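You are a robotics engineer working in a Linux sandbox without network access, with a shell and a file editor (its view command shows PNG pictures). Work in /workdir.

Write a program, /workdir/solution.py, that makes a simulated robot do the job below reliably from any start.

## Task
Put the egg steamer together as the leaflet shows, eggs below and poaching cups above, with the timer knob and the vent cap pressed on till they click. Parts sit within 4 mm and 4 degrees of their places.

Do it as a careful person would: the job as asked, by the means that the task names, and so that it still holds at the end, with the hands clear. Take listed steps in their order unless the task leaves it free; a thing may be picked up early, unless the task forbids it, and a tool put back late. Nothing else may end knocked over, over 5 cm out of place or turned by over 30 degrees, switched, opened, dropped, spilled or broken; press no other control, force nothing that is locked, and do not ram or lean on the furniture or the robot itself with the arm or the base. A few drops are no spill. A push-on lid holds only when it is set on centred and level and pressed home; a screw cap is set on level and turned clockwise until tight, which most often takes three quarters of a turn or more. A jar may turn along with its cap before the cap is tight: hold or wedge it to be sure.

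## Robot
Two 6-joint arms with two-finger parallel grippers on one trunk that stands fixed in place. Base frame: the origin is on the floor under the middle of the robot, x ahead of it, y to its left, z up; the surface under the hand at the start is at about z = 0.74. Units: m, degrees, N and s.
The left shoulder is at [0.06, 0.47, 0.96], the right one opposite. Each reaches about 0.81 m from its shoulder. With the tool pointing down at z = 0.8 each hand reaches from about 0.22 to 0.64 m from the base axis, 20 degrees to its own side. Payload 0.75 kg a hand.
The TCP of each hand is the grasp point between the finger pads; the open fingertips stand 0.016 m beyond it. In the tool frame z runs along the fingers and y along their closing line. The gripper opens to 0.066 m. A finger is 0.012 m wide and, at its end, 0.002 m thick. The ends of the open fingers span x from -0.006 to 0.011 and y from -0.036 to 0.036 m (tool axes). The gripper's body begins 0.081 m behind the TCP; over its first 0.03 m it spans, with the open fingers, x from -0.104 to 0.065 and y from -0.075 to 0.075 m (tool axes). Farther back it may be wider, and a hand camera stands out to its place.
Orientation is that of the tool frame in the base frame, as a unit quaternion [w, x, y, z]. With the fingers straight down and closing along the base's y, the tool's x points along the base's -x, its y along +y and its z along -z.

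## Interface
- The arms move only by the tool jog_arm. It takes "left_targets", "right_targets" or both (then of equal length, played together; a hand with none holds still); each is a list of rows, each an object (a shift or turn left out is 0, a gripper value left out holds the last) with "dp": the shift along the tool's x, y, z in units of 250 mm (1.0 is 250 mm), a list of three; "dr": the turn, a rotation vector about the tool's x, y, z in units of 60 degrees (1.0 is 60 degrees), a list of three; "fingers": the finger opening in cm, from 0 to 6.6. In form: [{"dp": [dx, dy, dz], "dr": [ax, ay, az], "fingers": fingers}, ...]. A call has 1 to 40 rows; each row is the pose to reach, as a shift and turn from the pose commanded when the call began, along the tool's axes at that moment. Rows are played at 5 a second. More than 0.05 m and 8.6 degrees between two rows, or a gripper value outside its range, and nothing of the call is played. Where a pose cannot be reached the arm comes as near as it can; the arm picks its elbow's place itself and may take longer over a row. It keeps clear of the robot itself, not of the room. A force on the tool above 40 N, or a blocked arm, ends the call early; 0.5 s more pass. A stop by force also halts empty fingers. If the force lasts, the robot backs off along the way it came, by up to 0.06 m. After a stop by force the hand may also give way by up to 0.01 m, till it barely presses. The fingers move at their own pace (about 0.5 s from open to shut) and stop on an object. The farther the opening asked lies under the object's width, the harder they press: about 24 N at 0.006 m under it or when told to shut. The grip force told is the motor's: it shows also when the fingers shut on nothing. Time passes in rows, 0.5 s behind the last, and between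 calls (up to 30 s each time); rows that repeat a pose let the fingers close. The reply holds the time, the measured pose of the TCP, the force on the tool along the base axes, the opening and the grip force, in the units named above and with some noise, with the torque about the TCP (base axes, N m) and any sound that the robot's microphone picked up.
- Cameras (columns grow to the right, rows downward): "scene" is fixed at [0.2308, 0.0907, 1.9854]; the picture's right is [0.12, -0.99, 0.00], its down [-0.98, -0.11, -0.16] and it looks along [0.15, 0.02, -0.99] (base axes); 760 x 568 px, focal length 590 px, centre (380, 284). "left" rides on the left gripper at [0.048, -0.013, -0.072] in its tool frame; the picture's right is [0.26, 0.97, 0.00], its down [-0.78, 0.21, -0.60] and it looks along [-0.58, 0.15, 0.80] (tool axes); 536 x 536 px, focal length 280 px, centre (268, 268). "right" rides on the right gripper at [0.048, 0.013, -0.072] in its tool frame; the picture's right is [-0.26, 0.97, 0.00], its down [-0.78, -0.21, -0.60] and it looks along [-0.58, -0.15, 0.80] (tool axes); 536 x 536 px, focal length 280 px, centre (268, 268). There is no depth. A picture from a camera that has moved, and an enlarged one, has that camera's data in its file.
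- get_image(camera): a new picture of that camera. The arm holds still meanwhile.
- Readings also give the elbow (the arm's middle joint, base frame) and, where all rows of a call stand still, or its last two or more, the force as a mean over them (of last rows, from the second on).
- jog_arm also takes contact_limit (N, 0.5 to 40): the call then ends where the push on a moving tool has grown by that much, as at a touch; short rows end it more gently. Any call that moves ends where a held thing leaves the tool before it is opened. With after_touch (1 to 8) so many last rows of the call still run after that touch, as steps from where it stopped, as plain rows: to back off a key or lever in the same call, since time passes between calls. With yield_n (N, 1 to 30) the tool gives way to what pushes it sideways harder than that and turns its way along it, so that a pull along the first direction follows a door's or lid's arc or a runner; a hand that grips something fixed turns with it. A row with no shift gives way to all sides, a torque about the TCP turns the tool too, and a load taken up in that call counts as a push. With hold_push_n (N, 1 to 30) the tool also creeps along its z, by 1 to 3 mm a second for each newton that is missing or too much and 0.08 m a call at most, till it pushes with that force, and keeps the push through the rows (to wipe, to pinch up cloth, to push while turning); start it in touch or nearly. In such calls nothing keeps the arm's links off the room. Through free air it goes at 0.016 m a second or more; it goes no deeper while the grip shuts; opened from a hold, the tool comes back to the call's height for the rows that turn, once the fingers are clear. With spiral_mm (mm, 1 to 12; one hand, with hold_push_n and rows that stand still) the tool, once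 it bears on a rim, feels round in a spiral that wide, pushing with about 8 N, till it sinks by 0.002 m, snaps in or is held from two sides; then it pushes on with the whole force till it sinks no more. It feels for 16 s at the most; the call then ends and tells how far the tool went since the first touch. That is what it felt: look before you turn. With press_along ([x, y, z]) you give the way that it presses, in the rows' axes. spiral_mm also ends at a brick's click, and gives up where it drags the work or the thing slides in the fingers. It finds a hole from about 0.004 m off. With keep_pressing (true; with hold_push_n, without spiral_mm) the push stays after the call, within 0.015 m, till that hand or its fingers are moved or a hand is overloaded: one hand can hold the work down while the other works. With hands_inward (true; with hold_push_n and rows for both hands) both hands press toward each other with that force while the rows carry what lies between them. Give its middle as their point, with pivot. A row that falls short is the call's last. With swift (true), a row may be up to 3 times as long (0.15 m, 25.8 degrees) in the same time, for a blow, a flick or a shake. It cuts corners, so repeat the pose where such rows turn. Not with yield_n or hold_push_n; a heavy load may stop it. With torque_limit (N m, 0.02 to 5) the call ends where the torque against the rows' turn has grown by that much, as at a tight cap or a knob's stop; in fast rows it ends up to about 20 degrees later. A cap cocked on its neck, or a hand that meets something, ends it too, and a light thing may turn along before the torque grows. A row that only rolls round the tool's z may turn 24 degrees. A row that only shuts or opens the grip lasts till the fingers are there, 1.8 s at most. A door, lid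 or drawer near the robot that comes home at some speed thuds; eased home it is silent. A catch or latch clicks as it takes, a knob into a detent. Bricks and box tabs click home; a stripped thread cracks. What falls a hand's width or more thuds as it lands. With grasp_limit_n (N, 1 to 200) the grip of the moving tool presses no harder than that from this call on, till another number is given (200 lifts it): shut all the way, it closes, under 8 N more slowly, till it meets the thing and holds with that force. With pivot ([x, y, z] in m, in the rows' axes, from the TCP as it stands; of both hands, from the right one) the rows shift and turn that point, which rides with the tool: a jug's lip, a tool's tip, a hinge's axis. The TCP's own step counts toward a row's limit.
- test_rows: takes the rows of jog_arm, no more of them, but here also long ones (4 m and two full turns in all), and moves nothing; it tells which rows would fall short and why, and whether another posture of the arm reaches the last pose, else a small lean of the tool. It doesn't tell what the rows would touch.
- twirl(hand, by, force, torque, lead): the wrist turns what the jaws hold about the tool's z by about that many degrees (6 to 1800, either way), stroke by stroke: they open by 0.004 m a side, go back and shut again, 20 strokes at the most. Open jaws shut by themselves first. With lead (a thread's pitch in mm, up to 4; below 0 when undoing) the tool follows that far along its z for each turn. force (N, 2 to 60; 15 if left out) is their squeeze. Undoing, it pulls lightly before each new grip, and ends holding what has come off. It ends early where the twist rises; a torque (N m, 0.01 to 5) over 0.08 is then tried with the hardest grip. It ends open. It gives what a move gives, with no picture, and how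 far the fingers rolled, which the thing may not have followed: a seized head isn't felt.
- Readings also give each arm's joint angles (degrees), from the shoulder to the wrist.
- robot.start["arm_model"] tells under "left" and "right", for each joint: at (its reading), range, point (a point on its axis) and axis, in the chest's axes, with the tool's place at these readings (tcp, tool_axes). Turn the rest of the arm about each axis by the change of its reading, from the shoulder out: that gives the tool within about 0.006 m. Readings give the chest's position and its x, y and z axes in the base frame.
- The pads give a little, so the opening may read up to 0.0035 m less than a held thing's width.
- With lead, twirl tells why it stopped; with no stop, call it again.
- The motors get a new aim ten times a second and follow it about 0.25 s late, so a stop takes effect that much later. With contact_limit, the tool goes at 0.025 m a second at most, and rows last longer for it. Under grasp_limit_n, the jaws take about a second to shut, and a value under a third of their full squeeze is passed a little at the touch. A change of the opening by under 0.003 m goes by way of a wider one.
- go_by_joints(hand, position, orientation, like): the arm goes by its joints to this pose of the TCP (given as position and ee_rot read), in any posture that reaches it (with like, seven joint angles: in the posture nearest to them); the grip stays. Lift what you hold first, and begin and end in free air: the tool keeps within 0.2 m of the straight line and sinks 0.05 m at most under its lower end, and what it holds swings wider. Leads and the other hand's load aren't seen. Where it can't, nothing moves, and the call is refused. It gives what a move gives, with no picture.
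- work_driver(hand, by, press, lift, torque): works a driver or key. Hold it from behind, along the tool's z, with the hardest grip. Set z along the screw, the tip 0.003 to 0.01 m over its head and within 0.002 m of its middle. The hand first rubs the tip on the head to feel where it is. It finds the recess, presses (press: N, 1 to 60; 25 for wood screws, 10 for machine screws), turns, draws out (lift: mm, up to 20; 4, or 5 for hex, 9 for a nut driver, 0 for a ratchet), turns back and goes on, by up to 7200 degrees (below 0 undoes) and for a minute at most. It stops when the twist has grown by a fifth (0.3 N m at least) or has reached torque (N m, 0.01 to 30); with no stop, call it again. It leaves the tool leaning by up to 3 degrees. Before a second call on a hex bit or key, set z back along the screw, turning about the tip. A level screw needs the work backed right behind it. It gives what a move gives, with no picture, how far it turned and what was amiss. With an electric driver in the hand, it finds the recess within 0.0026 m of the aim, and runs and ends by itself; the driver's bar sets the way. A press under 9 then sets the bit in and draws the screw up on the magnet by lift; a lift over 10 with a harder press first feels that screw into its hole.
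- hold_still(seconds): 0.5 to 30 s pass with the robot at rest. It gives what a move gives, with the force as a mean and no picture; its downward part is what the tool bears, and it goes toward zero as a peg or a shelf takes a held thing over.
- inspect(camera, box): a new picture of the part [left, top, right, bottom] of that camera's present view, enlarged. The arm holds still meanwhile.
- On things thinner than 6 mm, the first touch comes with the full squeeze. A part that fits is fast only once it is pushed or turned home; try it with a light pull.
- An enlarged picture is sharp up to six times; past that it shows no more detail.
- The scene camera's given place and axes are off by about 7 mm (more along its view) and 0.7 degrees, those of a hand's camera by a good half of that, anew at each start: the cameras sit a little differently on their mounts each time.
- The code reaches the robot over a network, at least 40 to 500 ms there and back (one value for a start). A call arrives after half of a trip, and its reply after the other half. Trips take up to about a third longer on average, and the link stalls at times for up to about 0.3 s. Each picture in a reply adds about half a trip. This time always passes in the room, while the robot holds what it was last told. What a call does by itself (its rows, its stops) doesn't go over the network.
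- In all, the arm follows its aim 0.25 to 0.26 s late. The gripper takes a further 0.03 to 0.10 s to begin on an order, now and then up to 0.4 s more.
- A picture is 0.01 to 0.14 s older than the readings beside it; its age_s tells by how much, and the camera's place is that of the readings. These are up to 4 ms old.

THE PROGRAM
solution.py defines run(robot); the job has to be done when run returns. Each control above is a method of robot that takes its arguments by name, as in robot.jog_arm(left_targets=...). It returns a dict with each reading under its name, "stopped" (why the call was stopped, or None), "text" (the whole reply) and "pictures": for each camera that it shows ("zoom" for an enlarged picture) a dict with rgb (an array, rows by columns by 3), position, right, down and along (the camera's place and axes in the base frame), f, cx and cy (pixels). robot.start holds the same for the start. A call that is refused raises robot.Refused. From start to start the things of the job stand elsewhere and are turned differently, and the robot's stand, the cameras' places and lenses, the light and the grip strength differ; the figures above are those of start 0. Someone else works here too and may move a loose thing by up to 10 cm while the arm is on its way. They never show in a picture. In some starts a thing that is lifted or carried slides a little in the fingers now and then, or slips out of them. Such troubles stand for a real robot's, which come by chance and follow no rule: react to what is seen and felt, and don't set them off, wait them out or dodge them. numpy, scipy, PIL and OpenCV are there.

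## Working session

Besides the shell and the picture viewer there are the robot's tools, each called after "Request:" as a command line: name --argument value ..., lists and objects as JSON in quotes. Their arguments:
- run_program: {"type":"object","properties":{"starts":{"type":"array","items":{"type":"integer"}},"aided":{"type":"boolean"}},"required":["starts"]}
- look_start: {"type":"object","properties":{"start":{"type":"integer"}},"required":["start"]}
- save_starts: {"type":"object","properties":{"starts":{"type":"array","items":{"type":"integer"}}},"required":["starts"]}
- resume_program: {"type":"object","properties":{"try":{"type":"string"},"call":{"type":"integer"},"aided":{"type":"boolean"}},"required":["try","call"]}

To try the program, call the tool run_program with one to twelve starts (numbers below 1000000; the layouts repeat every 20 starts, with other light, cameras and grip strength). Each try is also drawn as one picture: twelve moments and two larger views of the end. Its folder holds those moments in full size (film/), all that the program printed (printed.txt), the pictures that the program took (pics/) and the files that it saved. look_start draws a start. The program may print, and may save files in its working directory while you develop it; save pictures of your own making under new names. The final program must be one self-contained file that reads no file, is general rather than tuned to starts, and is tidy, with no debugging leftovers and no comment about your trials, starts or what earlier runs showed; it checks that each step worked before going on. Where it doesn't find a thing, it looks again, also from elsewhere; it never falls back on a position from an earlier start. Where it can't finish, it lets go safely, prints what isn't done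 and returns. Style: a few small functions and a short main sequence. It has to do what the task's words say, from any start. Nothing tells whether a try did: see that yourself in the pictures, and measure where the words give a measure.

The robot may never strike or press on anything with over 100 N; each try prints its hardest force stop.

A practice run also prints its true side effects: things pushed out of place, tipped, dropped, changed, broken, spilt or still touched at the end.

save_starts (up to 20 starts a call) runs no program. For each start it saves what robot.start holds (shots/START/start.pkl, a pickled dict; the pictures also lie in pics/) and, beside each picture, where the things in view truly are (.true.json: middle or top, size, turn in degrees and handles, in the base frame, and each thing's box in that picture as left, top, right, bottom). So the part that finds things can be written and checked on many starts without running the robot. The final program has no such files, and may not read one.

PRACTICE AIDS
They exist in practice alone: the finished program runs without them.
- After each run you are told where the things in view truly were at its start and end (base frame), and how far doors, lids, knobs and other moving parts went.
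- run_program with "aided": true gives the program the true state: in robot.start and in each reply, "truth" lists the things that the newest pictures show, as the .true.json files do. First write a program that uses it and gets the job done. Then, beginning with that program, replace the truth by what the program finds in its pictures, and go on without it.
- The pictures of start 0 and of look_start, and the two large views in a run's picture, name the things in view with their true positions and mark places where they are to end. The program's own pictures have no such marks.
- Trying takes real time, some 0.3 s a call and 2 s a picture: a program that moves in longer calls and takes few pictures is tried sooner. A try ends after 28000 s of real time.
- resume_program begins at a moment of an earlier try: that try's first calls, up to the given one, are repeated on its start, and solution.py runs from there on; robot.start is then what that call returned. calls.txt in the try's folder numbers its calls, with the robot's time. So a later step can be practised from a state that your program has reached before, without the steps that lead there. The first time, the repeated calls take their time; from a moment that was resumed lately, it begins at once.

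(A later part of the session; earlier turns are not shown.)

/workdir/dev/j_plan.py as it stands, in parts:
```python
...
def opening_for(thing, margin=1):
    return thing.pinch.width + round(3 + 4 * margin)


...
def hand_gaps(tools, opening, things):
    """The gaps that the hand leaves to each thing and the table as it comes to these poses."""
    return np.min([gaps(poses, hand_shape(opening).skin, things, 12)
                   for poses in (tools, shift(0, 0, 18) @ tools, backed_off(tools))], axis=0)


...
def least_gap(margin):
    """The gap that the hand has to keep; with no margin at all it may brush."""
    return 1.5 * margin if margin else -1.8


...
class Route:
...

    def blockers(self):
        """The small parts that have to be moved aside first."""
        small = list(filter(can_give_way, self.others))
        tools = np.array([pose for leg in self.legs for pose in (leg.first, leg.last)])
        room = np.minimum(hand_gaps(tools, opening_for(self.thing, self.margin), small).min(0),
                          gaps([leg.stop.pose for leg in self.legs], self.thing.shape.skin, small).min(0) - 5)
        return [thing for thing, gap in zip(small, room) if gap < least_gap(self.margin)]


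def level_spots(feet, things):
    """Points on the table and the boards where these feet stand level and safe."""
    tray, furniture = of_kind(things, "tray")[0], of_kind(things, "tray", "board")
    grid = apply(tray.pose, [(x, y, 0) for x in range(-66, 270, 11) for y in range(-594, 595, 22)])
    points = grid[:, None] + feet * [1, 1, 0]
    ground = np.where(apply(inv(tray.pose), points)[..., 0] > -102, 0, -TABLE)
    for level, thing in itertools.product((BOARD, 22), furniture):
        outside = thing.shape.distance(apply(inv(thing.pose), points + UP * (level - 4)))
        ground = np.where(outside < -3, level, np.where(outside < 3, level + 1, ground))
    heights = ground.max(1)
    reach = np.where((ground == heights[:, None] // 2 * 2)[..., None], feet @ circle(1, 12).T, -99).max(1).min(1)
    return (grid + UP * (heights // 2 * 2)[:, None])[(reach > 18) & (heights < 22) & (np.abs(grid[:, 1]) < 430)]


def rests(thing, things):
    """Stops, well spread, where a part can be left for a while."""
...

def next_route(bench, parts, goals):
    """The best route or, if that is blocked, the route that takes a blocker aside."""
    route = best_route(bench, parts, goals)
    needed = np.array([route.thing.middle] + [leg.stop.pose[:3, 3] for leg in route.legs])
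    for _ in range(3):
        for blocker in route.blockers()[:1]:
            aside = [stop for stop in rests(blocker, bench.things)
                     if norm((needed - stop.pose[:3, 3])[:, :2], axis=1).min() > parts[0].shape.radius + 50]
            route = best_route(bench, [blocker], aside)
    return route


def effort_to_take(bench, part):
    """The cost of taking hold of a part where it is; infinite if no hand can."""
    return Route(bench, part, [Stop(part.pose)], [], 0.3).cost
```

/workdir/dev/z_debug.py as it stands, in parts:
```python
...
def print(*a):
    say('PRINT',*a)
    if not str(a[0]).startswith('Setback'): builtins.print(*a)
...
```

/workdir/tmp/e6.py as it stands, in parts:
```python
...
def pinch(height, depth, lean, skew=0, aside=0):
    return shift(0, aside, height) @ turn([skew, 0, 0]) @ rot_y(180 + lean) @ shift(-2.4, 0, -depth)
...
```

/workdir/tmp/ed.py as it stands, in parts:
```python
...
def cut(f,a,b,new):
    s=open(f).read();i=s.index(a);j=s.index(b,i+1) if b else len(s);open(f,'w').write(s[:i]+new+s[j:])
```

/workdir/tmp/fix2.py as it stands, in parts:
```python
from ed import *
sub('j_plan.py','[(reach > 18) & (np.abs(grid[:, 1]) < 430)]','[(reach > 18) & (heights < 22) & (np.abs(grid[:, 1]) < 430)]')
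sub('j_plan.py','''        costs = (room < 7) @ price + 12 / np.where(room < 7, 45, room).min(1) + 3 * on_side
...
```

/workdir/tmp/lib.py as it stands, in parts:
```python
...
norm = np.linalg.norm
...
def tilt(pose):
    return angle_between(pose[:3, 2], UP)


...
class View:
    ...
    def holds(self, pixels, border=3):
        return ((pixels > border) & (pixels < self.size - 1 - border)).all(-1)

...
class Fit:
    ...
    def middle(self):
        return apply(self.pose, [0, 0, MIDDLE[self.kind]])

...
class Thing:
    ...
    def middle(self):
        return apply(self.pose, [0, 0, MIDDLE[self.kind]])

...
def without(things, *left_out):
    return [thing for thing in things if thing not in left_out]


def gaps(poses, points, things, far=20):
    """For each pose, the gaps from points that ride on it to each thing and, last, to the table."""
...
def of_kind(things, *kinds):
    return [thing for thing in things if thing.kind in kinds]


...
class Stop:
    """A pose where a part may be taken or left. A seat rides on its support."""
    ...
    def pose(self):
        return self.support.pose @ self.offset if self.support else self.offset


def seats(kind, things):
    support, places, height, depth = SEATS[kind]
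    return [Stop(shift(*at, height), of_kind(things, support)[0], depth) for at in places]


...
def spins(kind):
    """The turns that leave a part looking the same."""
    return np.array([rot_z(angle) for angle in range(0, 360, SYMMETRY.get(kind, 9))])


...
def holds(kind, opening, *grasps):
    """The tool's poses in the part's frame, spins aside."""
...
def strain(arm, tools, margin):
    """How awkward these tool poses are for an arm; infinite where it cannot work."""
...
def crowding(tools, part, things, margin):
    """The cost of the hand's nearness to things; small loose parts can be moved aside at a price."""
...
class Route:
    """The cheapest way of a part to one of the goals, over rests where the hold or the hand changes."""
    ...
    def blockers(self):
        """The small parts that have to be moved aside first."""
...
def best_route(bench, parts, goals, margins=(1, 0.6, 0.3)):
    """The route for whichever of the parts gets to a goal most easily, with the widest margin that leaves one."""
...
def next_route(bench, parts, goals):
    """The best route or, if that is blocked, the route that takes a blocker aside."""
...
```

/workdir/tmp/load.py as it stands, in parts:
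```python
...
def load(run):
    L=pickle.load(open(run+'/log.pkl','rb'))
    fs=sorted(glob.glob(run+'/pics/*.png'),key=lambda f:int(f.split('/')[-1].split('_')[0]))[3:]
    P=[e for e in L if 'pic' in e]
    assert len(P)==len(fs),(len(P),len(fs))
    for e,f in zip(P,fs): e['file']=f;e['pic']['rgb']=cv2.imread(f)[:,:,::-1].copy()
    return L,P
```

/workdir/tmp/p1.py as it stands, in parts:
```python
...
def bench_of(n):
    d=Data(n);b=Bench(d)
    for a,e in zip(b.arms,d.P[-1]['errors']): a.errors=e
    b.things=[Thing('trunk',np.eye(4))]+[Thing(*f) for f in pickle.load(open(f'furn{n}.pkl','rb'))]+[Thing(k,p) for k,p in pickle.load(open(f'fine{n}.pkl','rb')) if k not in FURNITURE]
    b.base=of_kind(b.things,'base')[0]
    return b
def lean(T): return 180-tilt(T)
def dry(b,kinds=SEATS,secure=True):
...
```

```bash
cd /workdir; cat dev/k_act.py dev/i_bench.py
```

```text
# ---------------------------------------------------------------- picking, placing and pressing

SQUEEZE = {"egg": 18}  # N; the other parts take the full grip
RELEASE_HEIGHT = {"egg": 0, "knob": 2, "cap": 2}  # over the seat; 0.9 for the other parts


def roomy_opening(thing, tool, things):
    """The opening that best shares the room between the part inside the fingers and the things outside."""
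    def tightness(opening):
        inside = gaps([tool], fingers_shape(opening).skin, [thing])[0, 0]
        return np.exp(-np.r_[inside, hand_gaps(tool[None], opening, without(things, thing))[0]] / 2).sum()
    return min(range(thing.pinch.width + 4, min(thing.pinch.width + 20, OPEN), 3), key=tightness)


def take_hold(bench, thing, leg):
    """Goes to a part, makes sure that it is still there and shuts the fingers on it."""
    arm, planned, opening = leg.arm, thing.pose, roomy_opening(thing, leg.first, bench.things)
    travel(arm, arm.posture(backed_off(leg.first)), bench.things, opening)
    bench.confirm(thing, arm)
    bench.tried.append(leg.first)
    tool = thing.pose @ inv(planned) @ leg.first
    arm.work, thing.glimpse = thing, None
    arm.land(shift(0, 0, 8) @ tool, UP * FINGER_TIP, 0.9)
    overlap = FINGER_TIP - apply(inv(tool), thing.skin)[:, 2].min()
    arm.sink_to(shift(0, 0, min(overlap - 5.5, 0.8)) @ tool)
    arm.grip(0, grasp_limit_n=SQUEEZE.get(thing.kind, 200))
    if not (arm.squeezes() and 0.8 * thing.pinch.width - 4 < arm.opening < 1.3 * thing.pinch.width + 1):
        arm.grip(opening)
        raise Setback(f"the fingers missed the {thing.kind}")


def pick(bench, thing, leg):
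    take_hold(bench, thing, leg)
    leg.arm.load, leg.arm.grasp = thing, inv(leg.arm.tool()) @ thing.pose
    leg.arm.glide(shift(0, 0, 22) @ leg.arm.tool(), 8)


def release(bench, arm):
    arm.load = None
    arm.grip(roomy_opening(arm.work, arm.tool(), bench.things))
    arm.glide(backed_off(arm.tool()), 14)


def turned_like(pose, thing):
    """Of the poses that look the same as this one, the nearest to how the part is turned now."""
    step = SYMMETRY.get(thing.kind, 0.01)
    return pose @ rot_z(step * round(heading((inv(pose) @ thing.pose)[:3, 0]) / step))


def off_axis(thing, base):
    return (thing.pose - base.pose)[:3, 3] * [1, 1, 0]


def aim(bench, arm, stop):
    """Measures the part in the fingers and returns its goal; a large part keeps to the base's axis as it can."""
    thing, centring = arm.load, 0 * UP
    if stop.support:
        views = bench.steamer_views(stop.support, thing, arm.side)
        centring = -off_axis(stop.support, bench.base) * (thing.kind in LARGE)
    else:
        views = bench.views(ball(thing.middle, thing.shape.radius + 25), arm.side)
    if not arm.squeezes() or (not bench.refit(thing, views) and stop.support):
        raise Setback(f"the {thing.kind} has slipped")
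    arm.grasp = inv(arm.tool()) @ thing.pose
    goal = shift(centring / max(norm(centring) / 0.8, 1)) @ turned_like(stop.pose, thing)
    if np.isinf(crowding((goal @ inv(arm.grasp))[None], thing, without(bench.things, thing), 0)[0]):
        raise Setback(f"the {thing.kind} has shifted in the fingers")
    return goal


def line_up(bench, arm, stop):
    """Brings the held part to just above the stop, by eye; returns the tool's pose at which it will be down."""
    goal, tolerance = aim(bench, arm, stop), 0.4 if stop.support else 1.0
    above = shift(UP * (stop.depth + 4) - arm.sinking_drift())
    for attempt in range(4):
        arm.land(above @ goal @ inv(arm.grasp), arm.grasp[:3, 3], tolerance)
        goal = aim(bench, arm, stop)
        aside, askew = norm((above @ goal - arm.load.pose)[:2, 3]), norm(to_twist(inv(goal) @ arm.load.pose)[3:])
        if max(aside / 1.5, askew / 3) < tolerance * (1 + 0.3 * attempt):
            return goal @ inv(arm.grasp)
    raise Setback(f"the {arm.load.kind} does not line up")


def place(bench, leg):
    arm, stop, thing = leg.arm, leg.stop, leg.arm.load
    bench.tried.append(leg.last)
    travel(arm, arm.posture(shift(0, 0, stop.depth + 16) @ leg.last), bench.things)
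    tool = line_up(bench, arm, stop)
    arm.touch_down(shift(0, 0, RELEASE_HEIGHT.get(thing.kind, 0.9)) @ tool)
    if stop.support and (arm.tool() - tool)[2, 3] > 0.5 * stop.depth + 1:
        raise Setback(f"the {thing.kind} does not go in")
    if thing.kind == "egg":
        arm.call(arm.robot.hold_still, seconds=1)
    thing.seated = bool(stop.support)
    thing.seatings += thing.seated
    release(bench, arm)


def withdraw(arm):
    """Lifts the hand out of any touch, makes its commanded pose known again and notes a lost load."""
    if arm.load and arm.load.clicked:
        arm.load = None
    for _ in range(3):
        with contextlib.suppress(Setback):
            if arm.squeezes() and not arm.load:
                arm.grip(arm.opening + 10)
            height = min(arm.tool()[2, 3] + 40, TABLE + 280)
            arm.send(arm.commands(arm.sweep(arm.joints, raised(arm, arm.joints, height), 12)))
            arm.go_by_joints(arm.joints)
            break
    if arm.load and not arm.squeezes():
        arm.load.pose, arm.load = NOWHERE, None


@contextlib.contextmanager
def with_recovery(arm):
    """Ends the steps inside at a setback, and withdraws the hand."""
    try:
        yield
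    except Setback as setback:
        print("Setback:", setback)
        withdraw(arm)


def carry(bench, route):
    """Does a route's first leg; a part that will not go there is set down on the table."""
    thing, arm = route.thing, route.legs[0].arm
    with with_recovery(arm):
        pick(bench, thing, route.legs[0])
    for attempt in range(6):
        if arm.load:
            with with_recovery(arm):
                goals = route.goals if attempt < 3 else rests(thing, bench.things)
                place(bench, best_route(bench, [thing], goals, [route.margin / 3, 0]).legs[0])
    if arm.load:
        raise Setback(f"the {thing.kind} cannot be set down")
    bench.park()


def pressing_pose(bench, thing):
    """The best arm and tool pose for pressing on a part's top, and the point of the shut fingers that does it."""
    leans = np.arange(-66, 67, 3)
    tips = np.c_[2.95 - 5.25 * np.sign(leans), 0 * leans, 0 * leans + FINGER_TIP]
    top = shift(0, 0, thing.shape.skin[:, 2].max())
    tools = thing.pose @ top @ spins(thing.kind) @ np.array([[rot_y(180 + a) @ shift(-tip)] for a, tip in zip(leans, tips)])
    costs = np.array([strain(arm, tools, 0.5) for arm in bench.arms]) + (leans[:, None] / 25) ** 2
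    usable = np.isfinite(costs).any(0)
    costs[:, usable] += np.exp(4 - hand_gaps(tools[usable], 0, without(bench.things, thing)).min(1) / 2)
    arm, lean, spin = np.unravel_index(costs.argmin(), costs.shape)
    return bench.arms[arm], tools[lean, spin], tips[lean]


def press(bench, thing):
    """Presses a push-on part with the shut fingers, harder and harder, until it clicks."""
    arm, tool, tip = pressing_pose(bench, thing)
    arm.work, hold = thing, inv(thing.pose) @ tool
    with with_recovery(arm):
        travel(arm, arm.posture(backed_off(tool)), bench.things, opening_for(thing))
        bench.confirm(thing, arm)
        arm.land(shift(0, 0, 6) @ thing.pose @ hold, tip, 0.7, opening=0)
        arm.sink_to(thing.pose @ hold)
        touching = arm.commanded()
        for _ in range(4):
            if not thing.clicked:
                arm.push(arm.give(-8 * UP, tip))
        arm.push((touching - arm.commanded())[:3, 3], 8)
        withdraw(arm)
    bench.park()


def slide(bench, thing, goal):
    """Slides and turns a large part a short way, with all that is on it."""
    for leg in Route(bench, thing, [Stop(thing.pose)], [], 0.6).legs:
        with with_recovery(leg.arm):
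            take_hold(bench, thing, leg)
            leg.arm.shove(goal @ inv(levelled(thing, goal)) @ leg.arm.tool())
            bench.move(thing, goal)
            release(bench, leg.arm)
    thing.pose = levelled(thing, goal)
    bench.park()


def levelled(thing, seat):
    """A large part's pose with the height and the level of its seat, and with its turn too if the part is round."""
    facing = heading((thing.pose if thing.kind in SYMMETRY else seat)[:3, 0])
    return shift(*thing.middle[:2], seat[2, 3]) @ rot_z(facing)


def let_go(bench):
    """Lowers what a hand still holds onto what is under it, opens the fingers and parks."""
    for arm in bench.arms:
        if arm.load:
            lowered = [shift(0, 0, -drop) @ arm.load.pose for drop in range(400)]
            drop = np.argmax(gaps(lowered, arm.load.shape.skin, without(bench.things, arm.load)).min(1) < 2)
            with contextlib.suppress(Setback):
                arm.glide(shift(0, 0, -drop) @ arm.tool(), 12)
            arm.load = None
        withdraw(arm)
    with contextlib.suppress(Setback):
        bench.park()


# ---------------------------------------------------------------- keeping track of the parts

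KIT = {"tier": 1, "rack": 1, "lid": 1, "ring": 1, "beaker": 1, "cup": 4, "cap": 1, "knob": 1, "egg": 5}
LEAST_SCORE = {"base": 0.4, "tier": 0.45, "rack": 0.33, "lid": 0.28, "ring": 0.14, "beaker": 0.3, "cup": 0.27,
               "cap": 0.35, "knob": 0.35, "egg": 0.35}
LOOKOUTS = np.array([[waist, 15, 85, 0, 105, 0] for waist in (0, -45)], float)
NOWHERE = shift(0, 0, -1000)


class Bench:
    """The arms, the cameras, and what they know to be on the table."""

    def __init__(self, robot):
        self.arms = [Arm(robot, side) for side in ("left", "right")]
        self.arms[0].other, self.arms[1].other = self.arms[::-1]
        self.eyes = Eyes(robot, self.arms)
        self.base = Thing("base", NOWHERE)
        self.home = NOWHERE  # where the base was first seen
        self.things = [Thing("trunk", np.eye(4)), Thing("clutter", np.eye(4)), self.base]
        self.tried = []  # tool poses that did not get the present part seated

    def park(self):
        for arm in sorted(self.arms, key=lambda arm: -arm.tool()[1, 3] * arm.outward):
            take_posture(arm, PARK, self.things)

    def views(self, points, first="scene"):
        cameras = sorted(("scene", "left", "right"), key=lambda camera: camera != first)
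        return [view for camera in cameras if (view := self.eyes.view(camera, points))]

    def surveys(self):
        """Looks at the table with the fixed camera and then with each hand from above."""
        yield Survey(self.eyes.view("scene"))
        for arm in self.arms:
            for posture in LOOKOUTS:
                take_posture(arm, posture, self.things)
                yield Survey(self.eyes.view(arm.side))
            self.park()
        yield Survey(self.eyes.view("scene"))

    def move(self, thing, pose):
        """Notes a new pose; the base takes the seated parts along."""
        if thing is self.base:
            for rider in self.things:
                rider.pose = pose @ inv(thing.pose) @ rider.pose if rider.seated else rider.pose
        thing.pose = pose

    def find_base(self):
        """Finds the base and levels the fixed camera on it; everything else is measured against the two."""
        for survey in self.surveys():
            for spot in survey.spots("base")[:4]:
                view = self.eyes.view("scene", ball(spot, 185))
                fit = view and identify("base", spot, [view], [])
                if fit and fit.score > 0.55:
                    level = moved(np.eye(4), to_twist(swing(fit.pose[:3, 2], UP)), self.eyes.scene[:3, 3])
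                    level = shift(0, 0, TABLE - (level @ fit.pose)[2, 3]) @ level
                    self.eyes.scene = level @ self.eyes.scene
                    self.base.pose = self.home = level @ fit.pose
                    return self.park()
        raise Setback("the base is not to be seen")

    def take_stock(self):
        """Places the furniture, and each part at its likeliest spot until it is looked at closely."""
        survey = Survey(self.eyes.view("scene"))
        self.things = of_kind(self.things, "trunk", "base")
        for kind, (count, x) in FURNITURE.items():
            fits = [identify(kind, [x, y, TABLE], [survey.view], self.things) for y in range(-500, 501, 125)]
            for _ in range(count):
                self.things.append(Thing(kind, best_of(f for f in fits if vacant(kind, f.middle, self.things)).pose))
        for kind, count in KIT.items():
            spots = survey.spots(kind)
            for _ in range(count):
                poses = (resting(kind, spot, np.eye(4), self.things) for spot in spots if vacant(kind, spot, self.things))
                self.things.append(Thing(kind, next(poses, NOWHERE)))

    def locate(self, thing, survey):
        """Looks closely for a part where it was, then where the survey suggests."""
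        kind = thing.kind
        others = [other for other in without(self.things, thing) if not (other.seated and thing is self.base)]
        for spot in itertools.chain([] if thing.pose is NOWHERE else [thing.middle], survey.candidates(kind, others)):
            views = self.views(ball(spot, thing.shape.radius + 25), survey.view.camera)
            fit = views and identify(kind, spot, views, others, [thing.pose] if norm(spot - thing.middle) < 1 else [])
            if (fit and fit.score > LEAST_SCORE[kind] and survey.likeness(kind, [fit.middle])[0] > 0.02
                    and vacant(kind, fit.middle, of_kind(others, kind))):
                return self.move(thing, fit.pose)
        self.move(thing, NOWHERE)

    def review(self, wanted):
        """With the arms parked, follows up whatever has moved; searches on while a wanted kind is missing."""
        loose = [thing for thing in of_kind(self.things, "base", *KIT) if not thing.seated]
        for survey in self.surveys():
            for thing in loose:
                if thing.pose is NOWHERE or self.has_moved(thing, survey.view):
                    self.locate(thing, survey)
                thing.glimpse = self.glimpse(thing, survey.view) if survey.view.camera == "scene" else None
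            loose = [thing for thing in loose if thing.pose is NOWHERE]
            if not of_kind(loose, "base", wanted):
                return self.park()
        raise Setback(f"the {loose[0].kind} is not to be seen")

    def glimpse(self, thing, view):
        fit = Fit(thing.kind, thing.pose, [view], [4, 4, 0.1, 0.1, 0.1, 1], without(self.things, thing)).refine(3, 2)
        return fit.score, fit.middle

    def has_moved(self, thing, view):
        if thing.glimpse is None:
            return True
        score, middle = self.glimpse(thing, view)
        return score < 0.7 * thing.glimpse[0] or norm(middle - thing.glimpse[1]) > 2.5

    def steamer_views(self, support, part, first="scene"):
        """Views of the steamer and a part over it, lined up on the base and on what will bear the part."""
        anchors = [self.base] + without([support], self.base)
        views = self.views(np.vstack([thing.skin[::3] + offset for thing in anchors + [part]
                                      for offset in circle(14, 4)]), first)
        for anchor in anchors:
            fit = Fit(anchor.kind, anchor.pose, views, [2, 2, 0.05, 0.03, 0.03, 2], without(self.things, anchor))
            fit = best_of([fit.branch(fit.pose).refine(*reaches) for reaches in ((4, 3, 2), (16, 9, 5, 3, 2))])
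            if fit.score < LEAST_SCORE[anchor.kind] * 0.7:
                raise Setback(f"the {anchor.kind} is not where it was")
            self.move(anchor, fit.pose)
            for view, drift, weights in zip(views, fit.drifts, fit.drift_weights):
                view.pose = shift(-view.across(fit.middle) @ drift) @ view.pose
                view.slack = np.linalg.inv(weights) + 0.04 * np.eye(3)
        return views

    def refit(self, thing, views, spread=(4, 4, 4, 5, 5, 5)):
        """Measures a part that is about where it is thought to be; tells whether it was there."""
        def from_afar(offset):
            return start.branch(shift(offset) @ thing.pose).refine(24, 14, 8, 4, 2)

        start = Fit(thing.kind, thing.pose, views, spread, without(self.things, thing))
        fit = best_of([start.search(8), from_afar(0 * UP)])
        if fit.score < 1.45 * LEAST_SCORE[thing.kind]:
            fit = best_of([fit, *map(from_afar, 12 * np.r_[np.eye(3), -np.eye(3)])])
        fit = fit.shake((7, 0, 0), (0, 7, 0))
        if fit.score > LEAST_SCORE[thing.kind]:
            thing.pose = fit.pose
        return thing.pose is fit.pose

    def confirm(self, thing, arm):
        """Measures a part with the hand that is about to touch it; if it is not as expected, looks afresh from there."""
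        expected, view = thing.middle, self.eyes.view(arm.side, ball(thing.middle, thing.shape.radius + 20))
        if not (view and self.refit(thing, [view], (3, 3, 2, 0.5, 0.5, 0.5))) or norm(thing.middle - expected) > 8:
            thing.glimpse = None
            if can_give_way(thing):
                self.locate(thing, Survey(self.eyes.view(arm.side)))
            raise Setback(f"the {thing.kind} is not where it was")
```

```bash
cd /workdir; cat dev/c_parts.py dev/f_room.py; cd tmp; time python3 p1.py 34
```

```text
# ---------------------------------------------------------------- the kit and the hand

TABLE = 740.0
BOARD = 10.0
WELL, SPINDLE = (128, 34), (128, -30)
RACK_HOLES = polar(50, 18 + 72 * np.arange(5))[:, :2]
TIER_POCKETS = polar(50, 90 * np.arange(4))[:, :2]
HOLDER_HOLES = [(0, 66 * k) for k in range(-2, 3)]
EGG_SINK = (9.7, 4.3)  # into a hole of the holder: standing, lying
ARC = np.linspace(0, np.pi, 41)
EGG_PROFILE = np.c_[21.2 * np.sin(ARC) * (1 + 0.088 * np.cos(ARC)), 28.5 * (1 - np.cos(ARC))]


def frame_lines(xs, ys, z, cue):
    return ([line((x, ys[0], z), (x, ys[1], z), cue, (s, 0, 0)) for x, s in zip(xs, (-1, 1))]
            + [line((xs[0], y, z), (xs[1], y, z), cue, (0, s, 0)) for y, s in zip(ys, (-1, 1))])


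def base_shape():
    bowl = Lathe([(0, 3), (91, 3), (91, 65), (86.3, 65), (86.3, 58), (77.7, 58), (77.7, 40.5), (0, 40.5)])
    edges = [rim(91, 65, LIGHTER), hole(86.3, 65, LIGHTER), hole(77.7, 58, ANY), rim(77.7, 40.5, ANY),
             rim(91, 3, ANY), flanks(91, 3, 65, ANY)]
    details = frame_lines((68, 162), (-62, 62), 34, LIGHTER)[1:] + frame_lines((68, 162), (-62, 62), 3, ANY)[1:]
    return Shape([bowl, box((80, 162), (-62, 62), (3, 34)), rod(2.7, 30, 44.2, SPINDLE)], edges,
                 details + [hole(19.15, 34, LIGHTER, WELL)], [rod(19.15, 22, 40, WELL)])


def handle_edges(foot, head, top):
    return [flanks(5.8, foot, head, ANY), contour([(8.8, head), (8.8, top - 1.2), (7.6, top)], ANY, 60)]


def rack_shape():
    body = Lathe([(0, 12), (76, 12), (76, 16), (5.8, 16), (5.8, 48.8), (8.8, 48.8), (8.8, 61.7), (0, 61.7)])
    details = handle_edges(16, 48.8, 61.7) + [hole(16.8, z, ANY, at) for at in RACK_HOLES for z in (12.2, 16)]
    return Shape([body, *[rod(3, 0, 13, at[:2]) for at in polar(67, 54 + 72 * np.arange(5))]],
                 [contour([(76, 12.2), (76, 16)], ANY, 160)], details, [rod(16.8, -5, 25, at) for at in RACK_HOLES])


def tier_shape():
    body = Lathe([(0, 0), (80.7, 0), (80.7, 7), (91, 7), (91, 18), (86.2, 18), (86.2, 11), (78.5, 11),
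                  (78.5, 17), (5.8, 17), (5.8, 42), (8.8, 42), (8.8, 56), (0, 56)])
    edges = [rim(91, 18, LIGHTER), hole(86.2, 18, LIGHTER), rim(78.5, 17, LIGHTER), rim(91, 7, ANY)]
    details = handle_edges(17, 42, 56) + [hole(21.3, 17, LIGHTER, at) for at in TIER_POCKETS]
    return Shape([body], edges, details, [rod(21.3, 11, 25, at) for at in TIER_POCKETS])


def ring_shape():
    edges = [rim(r, z, GREYER, (0, out)) for r in (82, 85) for z, out in ((0, -1), (60, 1))]
    return Shape([Lathe([(82, 0), (85, 0), (85, 60), (82, 60)])], edges + [flanks(85, 0, 60, GREYER)], clear=True)


def lid_shape():
    def dome(radius, top):
        return [(radius, 0), *np.c_[radius * np.cos(ARC[:19]), 30.3 + (top - 30.3) * np.sin(ARC[:19])]]
    body = Lathe(dome(85, 68) + [(15.7, 67), (15.7, 85), (6.2, 85), (6.2, 93), (0, 93), (0, 64)] + dome(82, 64)[::-1])
    edges = [contour(dome(85, 68), GREYER, 200), rim(81.6, 0, GREYER, (0, -1)),
             contour([(15.7, 66.8), (15.7, 85)], ANY), contour([(6.2, 85), (6.2, 92), (5.2, 93)], ANY, 40)]
    return Shape([body], edges, hollows=[Lathe(dome(84, 67) + [(0, 67), (0, 0)])], clear=True)


def vessel_shape(foot, lip, height, cue):
    body = Lathe([(0, 0), (foot, 0), (lip, height), (lip - 1.5, height), (foot - 1.5, 2), (0, 2)])
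    profile = [(foot - 1.4, 0), (foot + 0.1, 1.6), (lip, height - 0.7), (lip - 0.5, height)]
    return Shape([body], [contour(profile, cue, 130), hole(lip - 1.5, height - 0.2, LIGHTER)],
                 hollows=[Lathe([(0, 0), *profile, (0, height)])])


def button_shape(radius, height, cue):
    profile = [(radius, 0), (radius, height - 1.2), (radius - 1.2, height)]
    return Shape([Lathe([(0, 0), *profile, (0, height)])], [contour(profile, cue)], [rim(radius - 0.4, height - 0.4, ANY)])


def tray_shape():
    edges = frame_lines((-31, 31), (-165, 165), 22, ANY) + frame_lines((-100, 31), (-272.5, 165.5), BOARD, ANY)
    return Shape([box((-31, 31), (-165, 165), (-22, 22)), box((-100, 31), (-272.5, 165.5), (-22, BOARD))],
                 edges + [hole(16.8, 22, LIGHTER, at) for at in HOLDER_HOLES],
                 cuts=[rod(16.8, BOARD, 30, at) for at in HOLDER_HOLES])


def leaflet_shape():
    sides = [line((0, y, 4.5), (110, y, 195), GREYER, (0, y, 0)) for y in (-210, 210)]
    return Shape([Block([(0, -3, 150, -210, 210), (262, 148, 152, -210, 210)], 200)],
                 [line((0, -210, 4.5), (0, 210, 4.5), GREYER, (-1, 0, 0)), *sides], clear=True)


SHAPES = {
    "base": base_shape(), "rack": rack_shape(), "tier": tier_shape(), "ring": ring_shape(), "lid": lid_shape(),
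    "beaker": vessel_shape(17.8, 20, 60, BLUER), "cup": vessel_shape(19.4, 23.9, 30, REDDER),
    "knob": button_shape(17.9, 20.2, ANY), "cap": button_shape(14, 16, REDDER),
    "egg": Shape([Lathe(EGG_PROFILE)], [contour(EGG_PROFILE, ANY)]), "tray": tray_shape(),
    "board": Shape([box((-194, 194), (-99, 99), (-22, BOARD))], frame_lines((-194, 194), (-99, 99), BOARD, LIGHTER)),
    "leaflet": leaflet_shape(),
    "trunk": Shape([box((-100, 190), (-600, 600), (600, 840), 600)], clear=True),
    "clutter": Shape([box((200, 720), (-620, 620), (TABLE, TABLE + 105), 600)], clear=True),
}
MIDDLE = {"base": 50, "rack": 20, "tier": 17, "ring": 30, "lid": 45, "beaker": 30, "cup": 15, "knob": 10,
          "cap": 8, "egg": 28, "tray": 15, "board": 10, "leaflet": 5, "trunk": 0, "clutter": 0}
PUSH_ON = ("knob", "cap")
SYMMETRY = {"base": 360, "rack": 72, "tier": 90, "tray": 360, "board": 180, "leaflet": 360}  # all others are round

FINGER_TIP = 15.5
FINGER_SLANT = 0.085
FINGER_SECTIONS = ((FINGER_TIP, -2.3, 8.2, 2), (-40, -22.5, 20, 24), (-54, -28, 28, 26.5), (-73, -21, 21, 26.5))
HAND_BOXES = (((-26, 26), (-78, 78), (-105, -71)), ((26, 67), (-26, 26), (-93, -68)),
              ((-114, -60), (-24, 24), (-140, -88)))
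WRIST_BOXES = (((-60, 22), (-20, 20), (-140, -100)), ((-44, 44), (-37, 37), (-245, -138)))
LINK_SHAPE = Shape([box((-32, 32), (-38, 38), (-30, 330), 40)])


@functools.cache
def fingers_shape(opening):
    return Shape([Block([(z, x0, x1, side * (opening / 2 + FINGER_SLANT * (FINGER_TIP - z)), side * (opening / 2 + back))
                         for z, x0, x1, back in FINGER_SECTIONS], 7) for side in (-1, 1)])


@functools.cache
def hand_shape(opening):
    return Shape(fingers_shape(opening).solids + [box(*spans, 10.5) for spans in HAND_BOXES]
                 + [box(*spans, 19) for spans in WRIST_BOXES])


# ---------------------------------------------------------------- things, gaps and routes

PARK = np.array([38.0, 10, 98, -56, 109, 0])


class Thing:
    def __init__(self, kind, pose):
        self.kind, self.shape, self.pose = kind, SHAPES[kind], pose
        self.pinch = PINCHES.get(kind)
        self.glimpse = None  # its fit in the last picture of the whole table
        self.seatings = 0
        self.seated = self.approved = self.clicked = False

    @property
    def middle(self):
        return apply(self.pose, [0, 0, MIDDLE[self.kind]])

    @property
    def skin(self):
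        return apply(self.pose, self.shape.skin)


def without(things, *left_out):
    return [thing for thing in things if thing not in left_out]


def gaps(poses, points, things, far=20):
    """For each pose, the gaps from points that ride on it to each thing and, last, to the table."""
    poses = np.asarray(poses)
    cloud = points @ poses[:, :3, :3].swapaxes(1, 2) + poses[:, None, :3, 3]
    found = np.full((len(poses), len(things) + 1), far, float)
    found[:, -1] = np.minimum(cloud[..., 2].min(1) - TABLE, far)
    owners, cloud = np.repeat(np.arange(len(poses)), len(points)), cloud.reshape(-1, 3)
    x, y, z = cloud.T.copy()
    for k, thing in enumerate(things):
        skin = thing.skin
        low, high = skin.min(0) - far, skin.max(0) + far
        near = np.flatnonzero((z < high[2]) & (x > low[0]) & (x < high[0]) & (y > low[1]) & (y < high[1]))
        if len(near):
            np.minimum.at(found[:, k], owners[near], thing.shape.clearance(apply(inv(thing.pose), cloud[near])))
    return found


def raised(arm, q, height):
    """The posture with the tool lifted to at least this height, drawn in or leaning where the arm needs it."""
    pose = arm.tool(q)
    if height <= pose[2, 3]:
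        return q
    pose = shift(0, 0, height - pose[2, 3]) @ pose
    inward = unit((arm.foot - pose)[:3, 3] * [1, 1, 0])
    changes = sorted(itertools.product(range(0, 150, 4), range(0, 40, 4)), key=lambda change: change[0] + 6 * change[1])
    choices = arm.postures(np.array([moved(pose, np.r_[inward * step, np.cross(UP, inward) * lean], pose[:3, 3])
                                     for step, lean in changes]))
    return choices[np.argmax(within_limits(choices, 0) & (choices[:, 2] > min(q[2], 30)))]


def travel(arm, goal, things, opening=None):
    """Takes the hand and its load to a posture, no higher than it takes to clear everything."""
    points = hand_shape(max(round(arm.opening), opening or 0)).skin
    if arm.load:
        points = np.vstack([points, apply(arm.grasp, arm.load.shape.skin)])
    obstacles, routes = without(things, arm.load), []
    for height in TABLE + np.arange(60, 400, 30):
        corners = [arm.joints, raised(arm, arm.joints, height), raised(arm, goal, height), goal]
        if not within_limits(np.array(corners[1:]), -0.1).all():
            continue
        up, across, down = (gaps([arm.tool(q) for q in subdivided(leg, [2, 2, 3, 6, 6, 10])], points, obstacles).min(1)
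                            for leg in zip(corners, corners[1:]))
        routes.append((min(up.min() - min(up[0], 12) + 1.5, across.min() - 18, down.min() - min(down[-1], 12) + 1.5), corners))
        if routes[-1][0] > 0:
            break
    spare, corners = max(routes, key=lambda route: route[0], default=(-99, None))
    if spare < -9:
        raise Setback("there is no free way")
    path = [q for a, b in zip(corners, corners[1:]) if np.abs(a - b).max() > 0.5
            for q in arm.sweep(a, b, 30 if arm.load else 42)]
    arm.follow(path or [goal], arm.send, opening)


def take_posture(arm, posture, things):
    """Takes a posture that is given for the left arm; the right arm mirrors it."""
    posture = posture * np.where([1, 0, 0, 1, 0, 1], arm.outward, 1)
    if np.abs(arm.joints - posture).max() > 3:
        travel(arm, posture, things)
        arm.go_by_joints(posture)


34 162s [egg]l0/0> knob: [cup]r3/2> [cup]r2/2> [cup]r2/2> [cup]r2/2> [cup]r2/2> [cup]r2/2> [cup]r2/2> [cup]r2/2> [cup]r2/2> [cup]r2/2> FAIL the knob does not come to sit right
real	2m42.620s
user	3m53.653s
sys	0m9.714s
```

```bash
cd /workdir/tmp; cat > p14.py <<'E'
from p1 import *
b=bench_of(34)
for t in b.things: print(t.kind,t.middle.round(),round(tilt(t.pose)))
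k=of_kind(b.things,'knob')[0]
for it in range(3):
    r=best_route(b,[k],seats('knob',b.things))
    print('cost',r.cost,'margin',r.margin,[(L.arm.side,round(lean(L.first)),round(lean(L.last)),L.stop.pose[:3,3].round(),round(tilt(L.stop.pose))) for L in r.legs],[(t.kind,t.middle.round()) for t in r.blockers()])
    r=next_route(b,[k],seats('knob',b.things))
    L=r.legs[0];print('  ->',r.thing.kind,r.thing.middle.round(),L.stop.pose[:3,3].round())
    r.thing.pose=L.stop.pose
E
time python3 p14.py
```

```text
trunk [0. 0. 0.] 0
leaflet [754. 109. 745.] 0
tray [413.  29. 755.] 0
board [ 522. -380.  750.] 0
board [520. 327. 750.] 0
base [ 584. -136.  790.] 0
tier [ 424. -379.  767.] 0
rack [407. 308. 772.] 0
lid [ 620. -378.  794.] 0
ring [610. 388. 780.] 0
beaker [511. 149. 770.] 0
cup [341. 159. 766.] 0
cup [343.  81. 765.] 0
cup [302.  -5. 761.] 30
cup [ 332. -120.  764.] 0
cap [ 395. -223.  757.] 2
knob [ 310. -224.  760.] 0
egg [587. 243. 779.] 1
egg [411.  95. 781.] 0
egg [413.  29. 781.] 1
egg [415. -37. 781.] 1
egg [623. 124. 769.] 1
cost 52.127176548006446 margin 0.6 [('left', 54, 54, array([643., -19., 774.]), 0)] [('cup', array([ 332., -120.,  764.]))]
  -> cup [ 332. -120.  764.] [ 353. -149.  750.]
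cost 52.127176548006446 margin 0.6 [('left', 54, 54, array([643., -19., 774.]), 0)] [('cup', array([ 353., -149.,  765.]))]
  -> cup [ 353. -149.  765.] [ 353. -149.  750.]
cost 52.127176548006446 margin 0.6 [('left', 54, 54, array([643., -19., 774.]), 0)] [('cup', array([ 353., -149.,  765.]))]
  -> cup [ 353. -149.  765.] [ 353. -149.  750.]
real	1m23.582s
user	1m56.707s
sys	0m5.101s
```

```bash
cd /workdir/tmp; cat > fx.py <<'E'
from ed import *
cut('j_plan.py','    def blockers(self):','def level_spots','''    def room(self, things):
        """The gap that the hand and the part leave to each of these things."""
        tools = np.array([pose for leg in self.legs for pose in (leg.first, leg.last)])
        return np.minimum(hand_gaps(tools, opening_for(self.thing, self.margin), things).min(0),
                          gaps([leg.stop.pose for leg in self.legs], self.thing.shape.skin, things).min(0) - 5)[:-1]

    def blockers(self):
        """The small parts that have to be moved aside first."""
        small = list(filter(can_give_way, self.others))
        return [thing for thing, gap in zip(small, self.room(small)) if gap < least_gap(self.margin)]

    def is_clear_of(self, thing):
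        places = np.array([self.thing.middle] + [leg.stop.pose[:3, 3] for leg in self.legs])
        return norm((places - thing.middle)[:, :2], axis=1).min() > self.thing.shape.radius + 50 and self.room([thing])[0] > 10


''')
cut('j_plan.py','def next_route','def effort_to_take','''def next_route(bench, parts, goals):
    """The best route or, if that is blocked, the route that takes a blocker aside."""
    routes = [best_route(bench, parts, goals)]
    for _ in range(3):
        for blocker in routes[-1].blockers()[:1]:
            aside = [stop for stop in rests(blocker, bench.things)
                     if all(route.is_clear_of(Thing(blocker.kind, stop.pose)) for route in routes)]
            routes.append(best_route(bench, [blocker], aside))
    return routes[-1]


''')
E
cat ed.py; python3 fx.py; sed -n '/def room/,/def level_spots/p;/def next_route/,$p' ../dev/j_plan.py; time python3 p1.py 34
```

```text
import os
os.chdir('/workdir/dev')
def sub(f,a,b):
    s=open(f).read();assert s.count(a)==1,(f,a,s.count(a));open(f,'w').write(s.replace(a,b))
def cut(f,a,b,new):
    s=open(f).read();i=s.index(a);j=s.index(b,i+1) if b else len(s);open(f,'w').write(s[:i]+new+s[j:])
    def room(self, things):
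        """The gap that the hand and the part leave to each of these things."""
        tools = np.array([pose for leg in self.legs for pose in (leg.first, leg.last)])
        return np.minimum(hand_gaps(tools, opening_for(self.thing, self.margin), things).min(0),
                          gaps([leg.stop.pose for leg in self.legs], self.thing.shape.skin, things).min(0) - 5)[:-1]

    def blockers(self):
        """The small parts that have to be moved aside first."""
        small = list(filter(can_give_way, self.others))
        return [thing for thing, gap in zip(small, self.room(small)) if gap < least_gap(self.margin)]

    def is_clear_of(self, thing):
        places = np.array([self.thing.middle] + [leg.stop.pose[:3, 3] for leg in self.legs])
        return norm((places - thing.middle)[:, :2], axis=1).min() > self.thing.shape.radius + 50 and self.room([thing])[0] > 10


def level_spots(feet, things):
def next_route(bench, parts, goals):
    """The best route or, if that is blocked, the route that takes a blocker aside."""
    routes = [best_route(bench, parts, goals)]
    for _ in range(3):
        for blocker in routes[-1].blockers()[:1]:
            aside = [stop for stop in rests(blocker, bench.things)
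                     if all(route.is_clear_of(Thing(blocker.kind, stop.pose)) for route in routes)]
            routes.append(best_route(bench, [blocker], aside))
    return routes[-1]


def effort_to_take(bench, part):
    """The cost of taking hold of a part where it is; infinite if no hand can."""
    return Route(bench, part, [Stop(part.pose)], [], 0.3).cost


34 83s [egg]l0/0> knob: [cup]r3/2> l54/53=30(m0.6) beaker: l36/35=4 rack: l0/0> r63/63=15 egg: r29/30=6 r33/32=8 r27/27=6 r45/44=12 l22/24> r6/6=4 SL2 ring: FAIL there is no way to move the ring
real	1m24.387s
user	1m42.610s
sys	0m6.063s
```

```bash
cd /workdir/tmp; cat > p14.py <<'E'
from p1 import *
b=bench_of(34)
print(dry(b,['knob','beaker','rack','egg']))
pickle.dump([(t.kind,t.pose,t.seated) for t in b.things],open('s34.pkl','wb'))
for t in b.things: 
    if not t.seated: print(t.kind,t.middle.round(),round(tilt(t.pose)))
k=of_kind(b.things,'ring')[0]
o=lib.best_route
def br(bench,parts,goals,*a):
    print('best_route',parts[0].kind,parts[0].middle.round(),len(goals),[g.pose[:2,3].round().tolist() for g in goals][:12])
    r=o(bench,parts,goals,*a)
    print('  cost',r.cost,'margin',r.margin,[(L.arm.side,round(lean(L.first)),round(lean(L.last)),L.stop.pose[:3,3].round(),round(tilt(L.stop.pose))) for L in r.legs],[(t.kind,t.middle.round()) for t in r.blockers()])
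    return r
lib.best_route=br
r=next_route(b,[k],seats('ring',b.things))
E
time python3 p14.py
```

```text
83s [egg]l0/0> knob: [cup]r3/2> l54/53=30(m0.6) beaker: l36/35=4 rack: l0/0> r63/63=15 egg: r29/30=6 r33/32=8 r27/27=6 r45/44=12 l22/24> r6/6=4 SL2
trunk [0. 0. 0.] 0
leaflet [754. 109. 745.] 0
tray [413.  29. 755.] 0
board [ 522. -380.  750.] 0
board [520. 327. 750.] 0
base [ 584. -136.  790.] 0
tier [ 424. -379.  767.] 0
lid [ 620. -378.  794.] 0
ring [610. 388. 780.] 0
cup [341. 159. 766.] 0
cup [343.  81. 765.] 0
cup [302.  -5. 761.] 30
cup [351. -83. 765.] 0
cap [ 395. -223.  757.] 2
best_route ring [610. 388. 780.] 1 [[584.0, -136.0]]Traceback (most recent call last):
  File "/workdir/tmp/p14.py", line 15, in <module>
    r=next_route(b,[k],seats('ring',b.things))
  File "/workdir/tmp/lib.py", line 1646, in next_route
    routes = [best_route(bench, parts, goals)]
              ~~~~~~~~~~^^^^^^^^^^^^^^^^^^^^^
  File "/workdir/tmp/p14.py", line 11, in br
    r=o(bench,parts,goals,*a)
  File "/workdir/tmp/lib.py", line 1641, in best_route
    raise NoWay(f"there is no way to move the {parts[0].kind}")
lib.NoWay: there is no way to move the ring

real	1m24.706s
user	1m42.272s
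sys	0m6.438s
```

```bash
cd /workdir/tmp; cat > p15.py <<'E'
from p1 import *
b=bench_of(34)
for t,(k,p,s) in zip(b.things,pickle.load(open('s34.pkl','rb'))): t.pose,t.seated=p,s
k=of_kind(b.things,'ring')[0]
R=rests(k,b.things)
print([(s.pose[:3,3].round().tolist(),round(s.cost,1)) for s in R])
for m in (1,.6,.3):
    print(m,'take',Route(b,k,[Stop(k.pose)],[],m).cost)
    for s in R+seats('ring',b.things):
        t=Thing('ring',s.pose)
        tools=(s.pose@spins('ring')@holds('ring',opening_for(t),*t.pinch.good)[:,None]).reshape(-1,4,4)
        o=[]
        for a in b.arms:
            c=strain(a,tools,m);u=np.isfinite(c)
            o.append((round(c.min(),1),round(np.min(c[u]+crowding(tools[u],t,without(b.things,k),m),initial=np.inf),1)))
        print('  ',s.pose[:3,3].round(),o)
E
time python3 p15.py
```

```text
[([349.0, 313.0, 750.0], np.float64(0.3)), ([392.0, 358.0, 750.0], np.float64(0.3)), ([416.0, 293.0, 750.0], np.float64(0.3)), ([447.0, 338.0, 750.0], np.float64(0.3)), ([482.0, 273.0, 750.0], np.float64(0.3)), ([479.0, 383.0, 750.0], np.float64(0.3)), ([514.0, 318.0, 750.0], np.float64(0.3)), ([534.0, 385.0, 750.0], np.float64(0.3)), ([548.0, 275.0, 750.0], np.float64(0.3)), ([568.0, 342.0, 750.0], np.float64(0.3)), ([603.0, 277.0, 750.0], np.float64(0.3)), ([600.0, 387.0, 750.0], np.float64(0.3)), ([634.0, 344.0, 750.0], np.float64(0.3)), ([641.0, 124.0, 740.0], np.float64(0.6))]
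1 take 7.442764693281759
   [349. 313. 750.] [(np.float64(0.1), np.float64(0.8)), (np.float64(inf), np.float64(inf))]
   [392. 358. 750.] [(np.float64(0.0), np.float64(0.8)), (np.float64(inf), np.float64(inf))]
   [416. 293. 750.] [(np.float64(0.0), np.float64(0.7)), (np.float64(inf), np.float64(inf))]
   [447. 338. 750.] [(np.float64(0.0), np.float64(0.7)), (np.float64(inf), np.float64(inf))]
   [482. 273. 750.] [(np.float64(0.0), np.float64(0.7)), (np.float64(inf), np.float64(inf))]
   [479. 383. 750.] [(np.float64(0.0), np.float64(0.7)), (np.float64(inf), np.float64(inf))]
   [514. 318. 750.] [(np.float64(0.0), np.float64(0.7)), (np.float64(inf), np.float64(inf))]
   [534. 385. 750.] [(np.float64(0.0), np.float64(0.7)), (np.float64(inf), np.float64(inf))]
   [548. 275. 750.] [(np.float64(0.0), np.float64(0.7)), (np.float64(inf), np.float64(inf))]
   [568. 342. 750.] [(np.float64(0.0), np.float64(0.7)), (np.float64(inf), np.float64(inf))]
   [603. 277. 750.] [(np.float64(0.0), np.float64(0.7)), (np.float64(inf), np.float64(inf))]
   [600. 387. 750.] [(np.float64(0.0), np.float64(0.7)), (np.float64(inf), np.float64(inf))]
   [634. 344. 750.] [(np.float64(0.0), np.float64(0.7)), (np.float64(inf), np.float64(inf))]
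   [641. 124. 740.] [(np.float64(0.4), np.float64(1.1)), (np.float64(inf), np.float64(inf))]
   [ 584. -136.  798.] [(np.float64(inf), np.float64(inf)), (np.float64(0.1), np.float64(0.9))]
0.6 take 7.442764693281759
   [349. 313. 750.] [(np.float64(0.1), np.float64(0.8)), (np.float64(inf), np.float64(inf))]
   [392. 358. 750.] [(np.float64(0.0), np.float64(0.8)), (np.float64(inf), np.float64(inf))]
   [416. 293. 750.] [(np.float64(0.0), np.float64(0.7)), (np.float64(inf), np.float64(inf))]
   [447. 338. 750.] [(np.float64(0.0), np.float64(0.7)), (np.float64(inf), np.float64(inf))]
   [482. 273. 750.] [(np.float64(0.0), np.float64(0.7)), (np.float64(inf), np.float64(inf))]
   [479. 383. 750.] [(np.float64(0.0), np.float64(0.7)), (np.float64(inf), np.float64(inf))]
   [514. 318. 750.] [(np.float64(0.0), np.float64(0.7)), (np.float64(inf), np.float64(inf))]
   [534. 385. 750.] [(np.float64(0.0), np.float64(0.7)), (np.float64(inf), np.float64(inf))]
   [548. 275. 750.] [(np.float64(0.0), np.float64(0.7)), (np.float64(inf), np.float64(inf))]
   [568. 342. 750.] [(np.float64(0.0), np.float64(0.7)), (np.float64(inf), np.float64(inf))]
   [603. 277. 750.] [(np.float64(0.0), np.float64(0.7)), (np.float64(inf), np.float64(inf))]
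   [600. 387. 750.] [(np.float64(0.0), np.float64(0.7)), (np.float64(inf), np.float64(inf))]
   [634. 344. 750.] [(np.float64(0.0), np.float64(0.7)), (np.float64(inf), np.float64(inf))]
   [641. 124. 740.] [(np.float64(0.4), np.float64(1.1)), (np.float64(inf), np.float64(inf))]
   [ 584. -136.  798.] [(np.float64(inf), np.float64(inf)), (np.float64(0.1), np.float64(0.9))]
0.3 take 7.442764693281759
   [349. 313. 750.] [(np.float64(0.1), np.float64(0.8)), (np.float64(inf), np.float64(inf))]
   [392. 358. 750.] [(np.float64(0.0), np.float64(0.8)), (np.float64(inf), np.float64(inf))]
   [416. 293. 750.] [(np.float64(0.0), np.float64(0.7)), (np.float64(inf), np.float64(inf))]
   [447. 338. 750.] [(np.float64(0.0), np.float64(0.7)), (np.float64(inf), np.float64(inf))]
   [482. 273. 750.] [(np.float64(0.0), np.float64(0.7)), (np.float64(inf), np.float64(inf))]
   [479. 383. 750.] [(np.float64(0.0), np.float64(0.7)), (np.float64(inf), np.float64(inf))]
   [514. 318. 750.] [(np.float64(0.0), np.float64(0.7)), (np.float64(inf), np.float64(inf))]
   [534. 385. 750.] [(np.float64(0.0), np.float64(0.7)), (np.float64(inf), np.float64(inf))]
   [548. 275. 750.] [(np.float64(0.0), np.float64(0.7)), (np.float64(inf), np.float64(inf))]
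   [568. 342. 750.] [(np.float64(0.0), np.float64(0.7)), (np.float64(inf), np.float64(inf))]
   [603. 277. 750.] [(np.float64(0.0), np.float64(0.7)), (np.float64(inf), np.float64(inf))]
   [600. 387. 750.] [(np.float64(0.0), np.float64(0.7)), (np.float64(inf), np.float64(inf))]
   [634. 344. 750.] [(np.float64(0.0), np.float64(0.7)), (np.float64(inf), np.float64(inf))]
   [641. 124. 740.] [(np.float64(0.4), np.float64(1.1)), (np.float64(inf), np.float64(inf))]
   [ 584. -136.  798.] [(np.float64(inf), np.float64(inf)), (np.float64(0.1), np.float64(0.9))]
real	0m12.365s
user	0m11.690s
sys	0m0.953s
```

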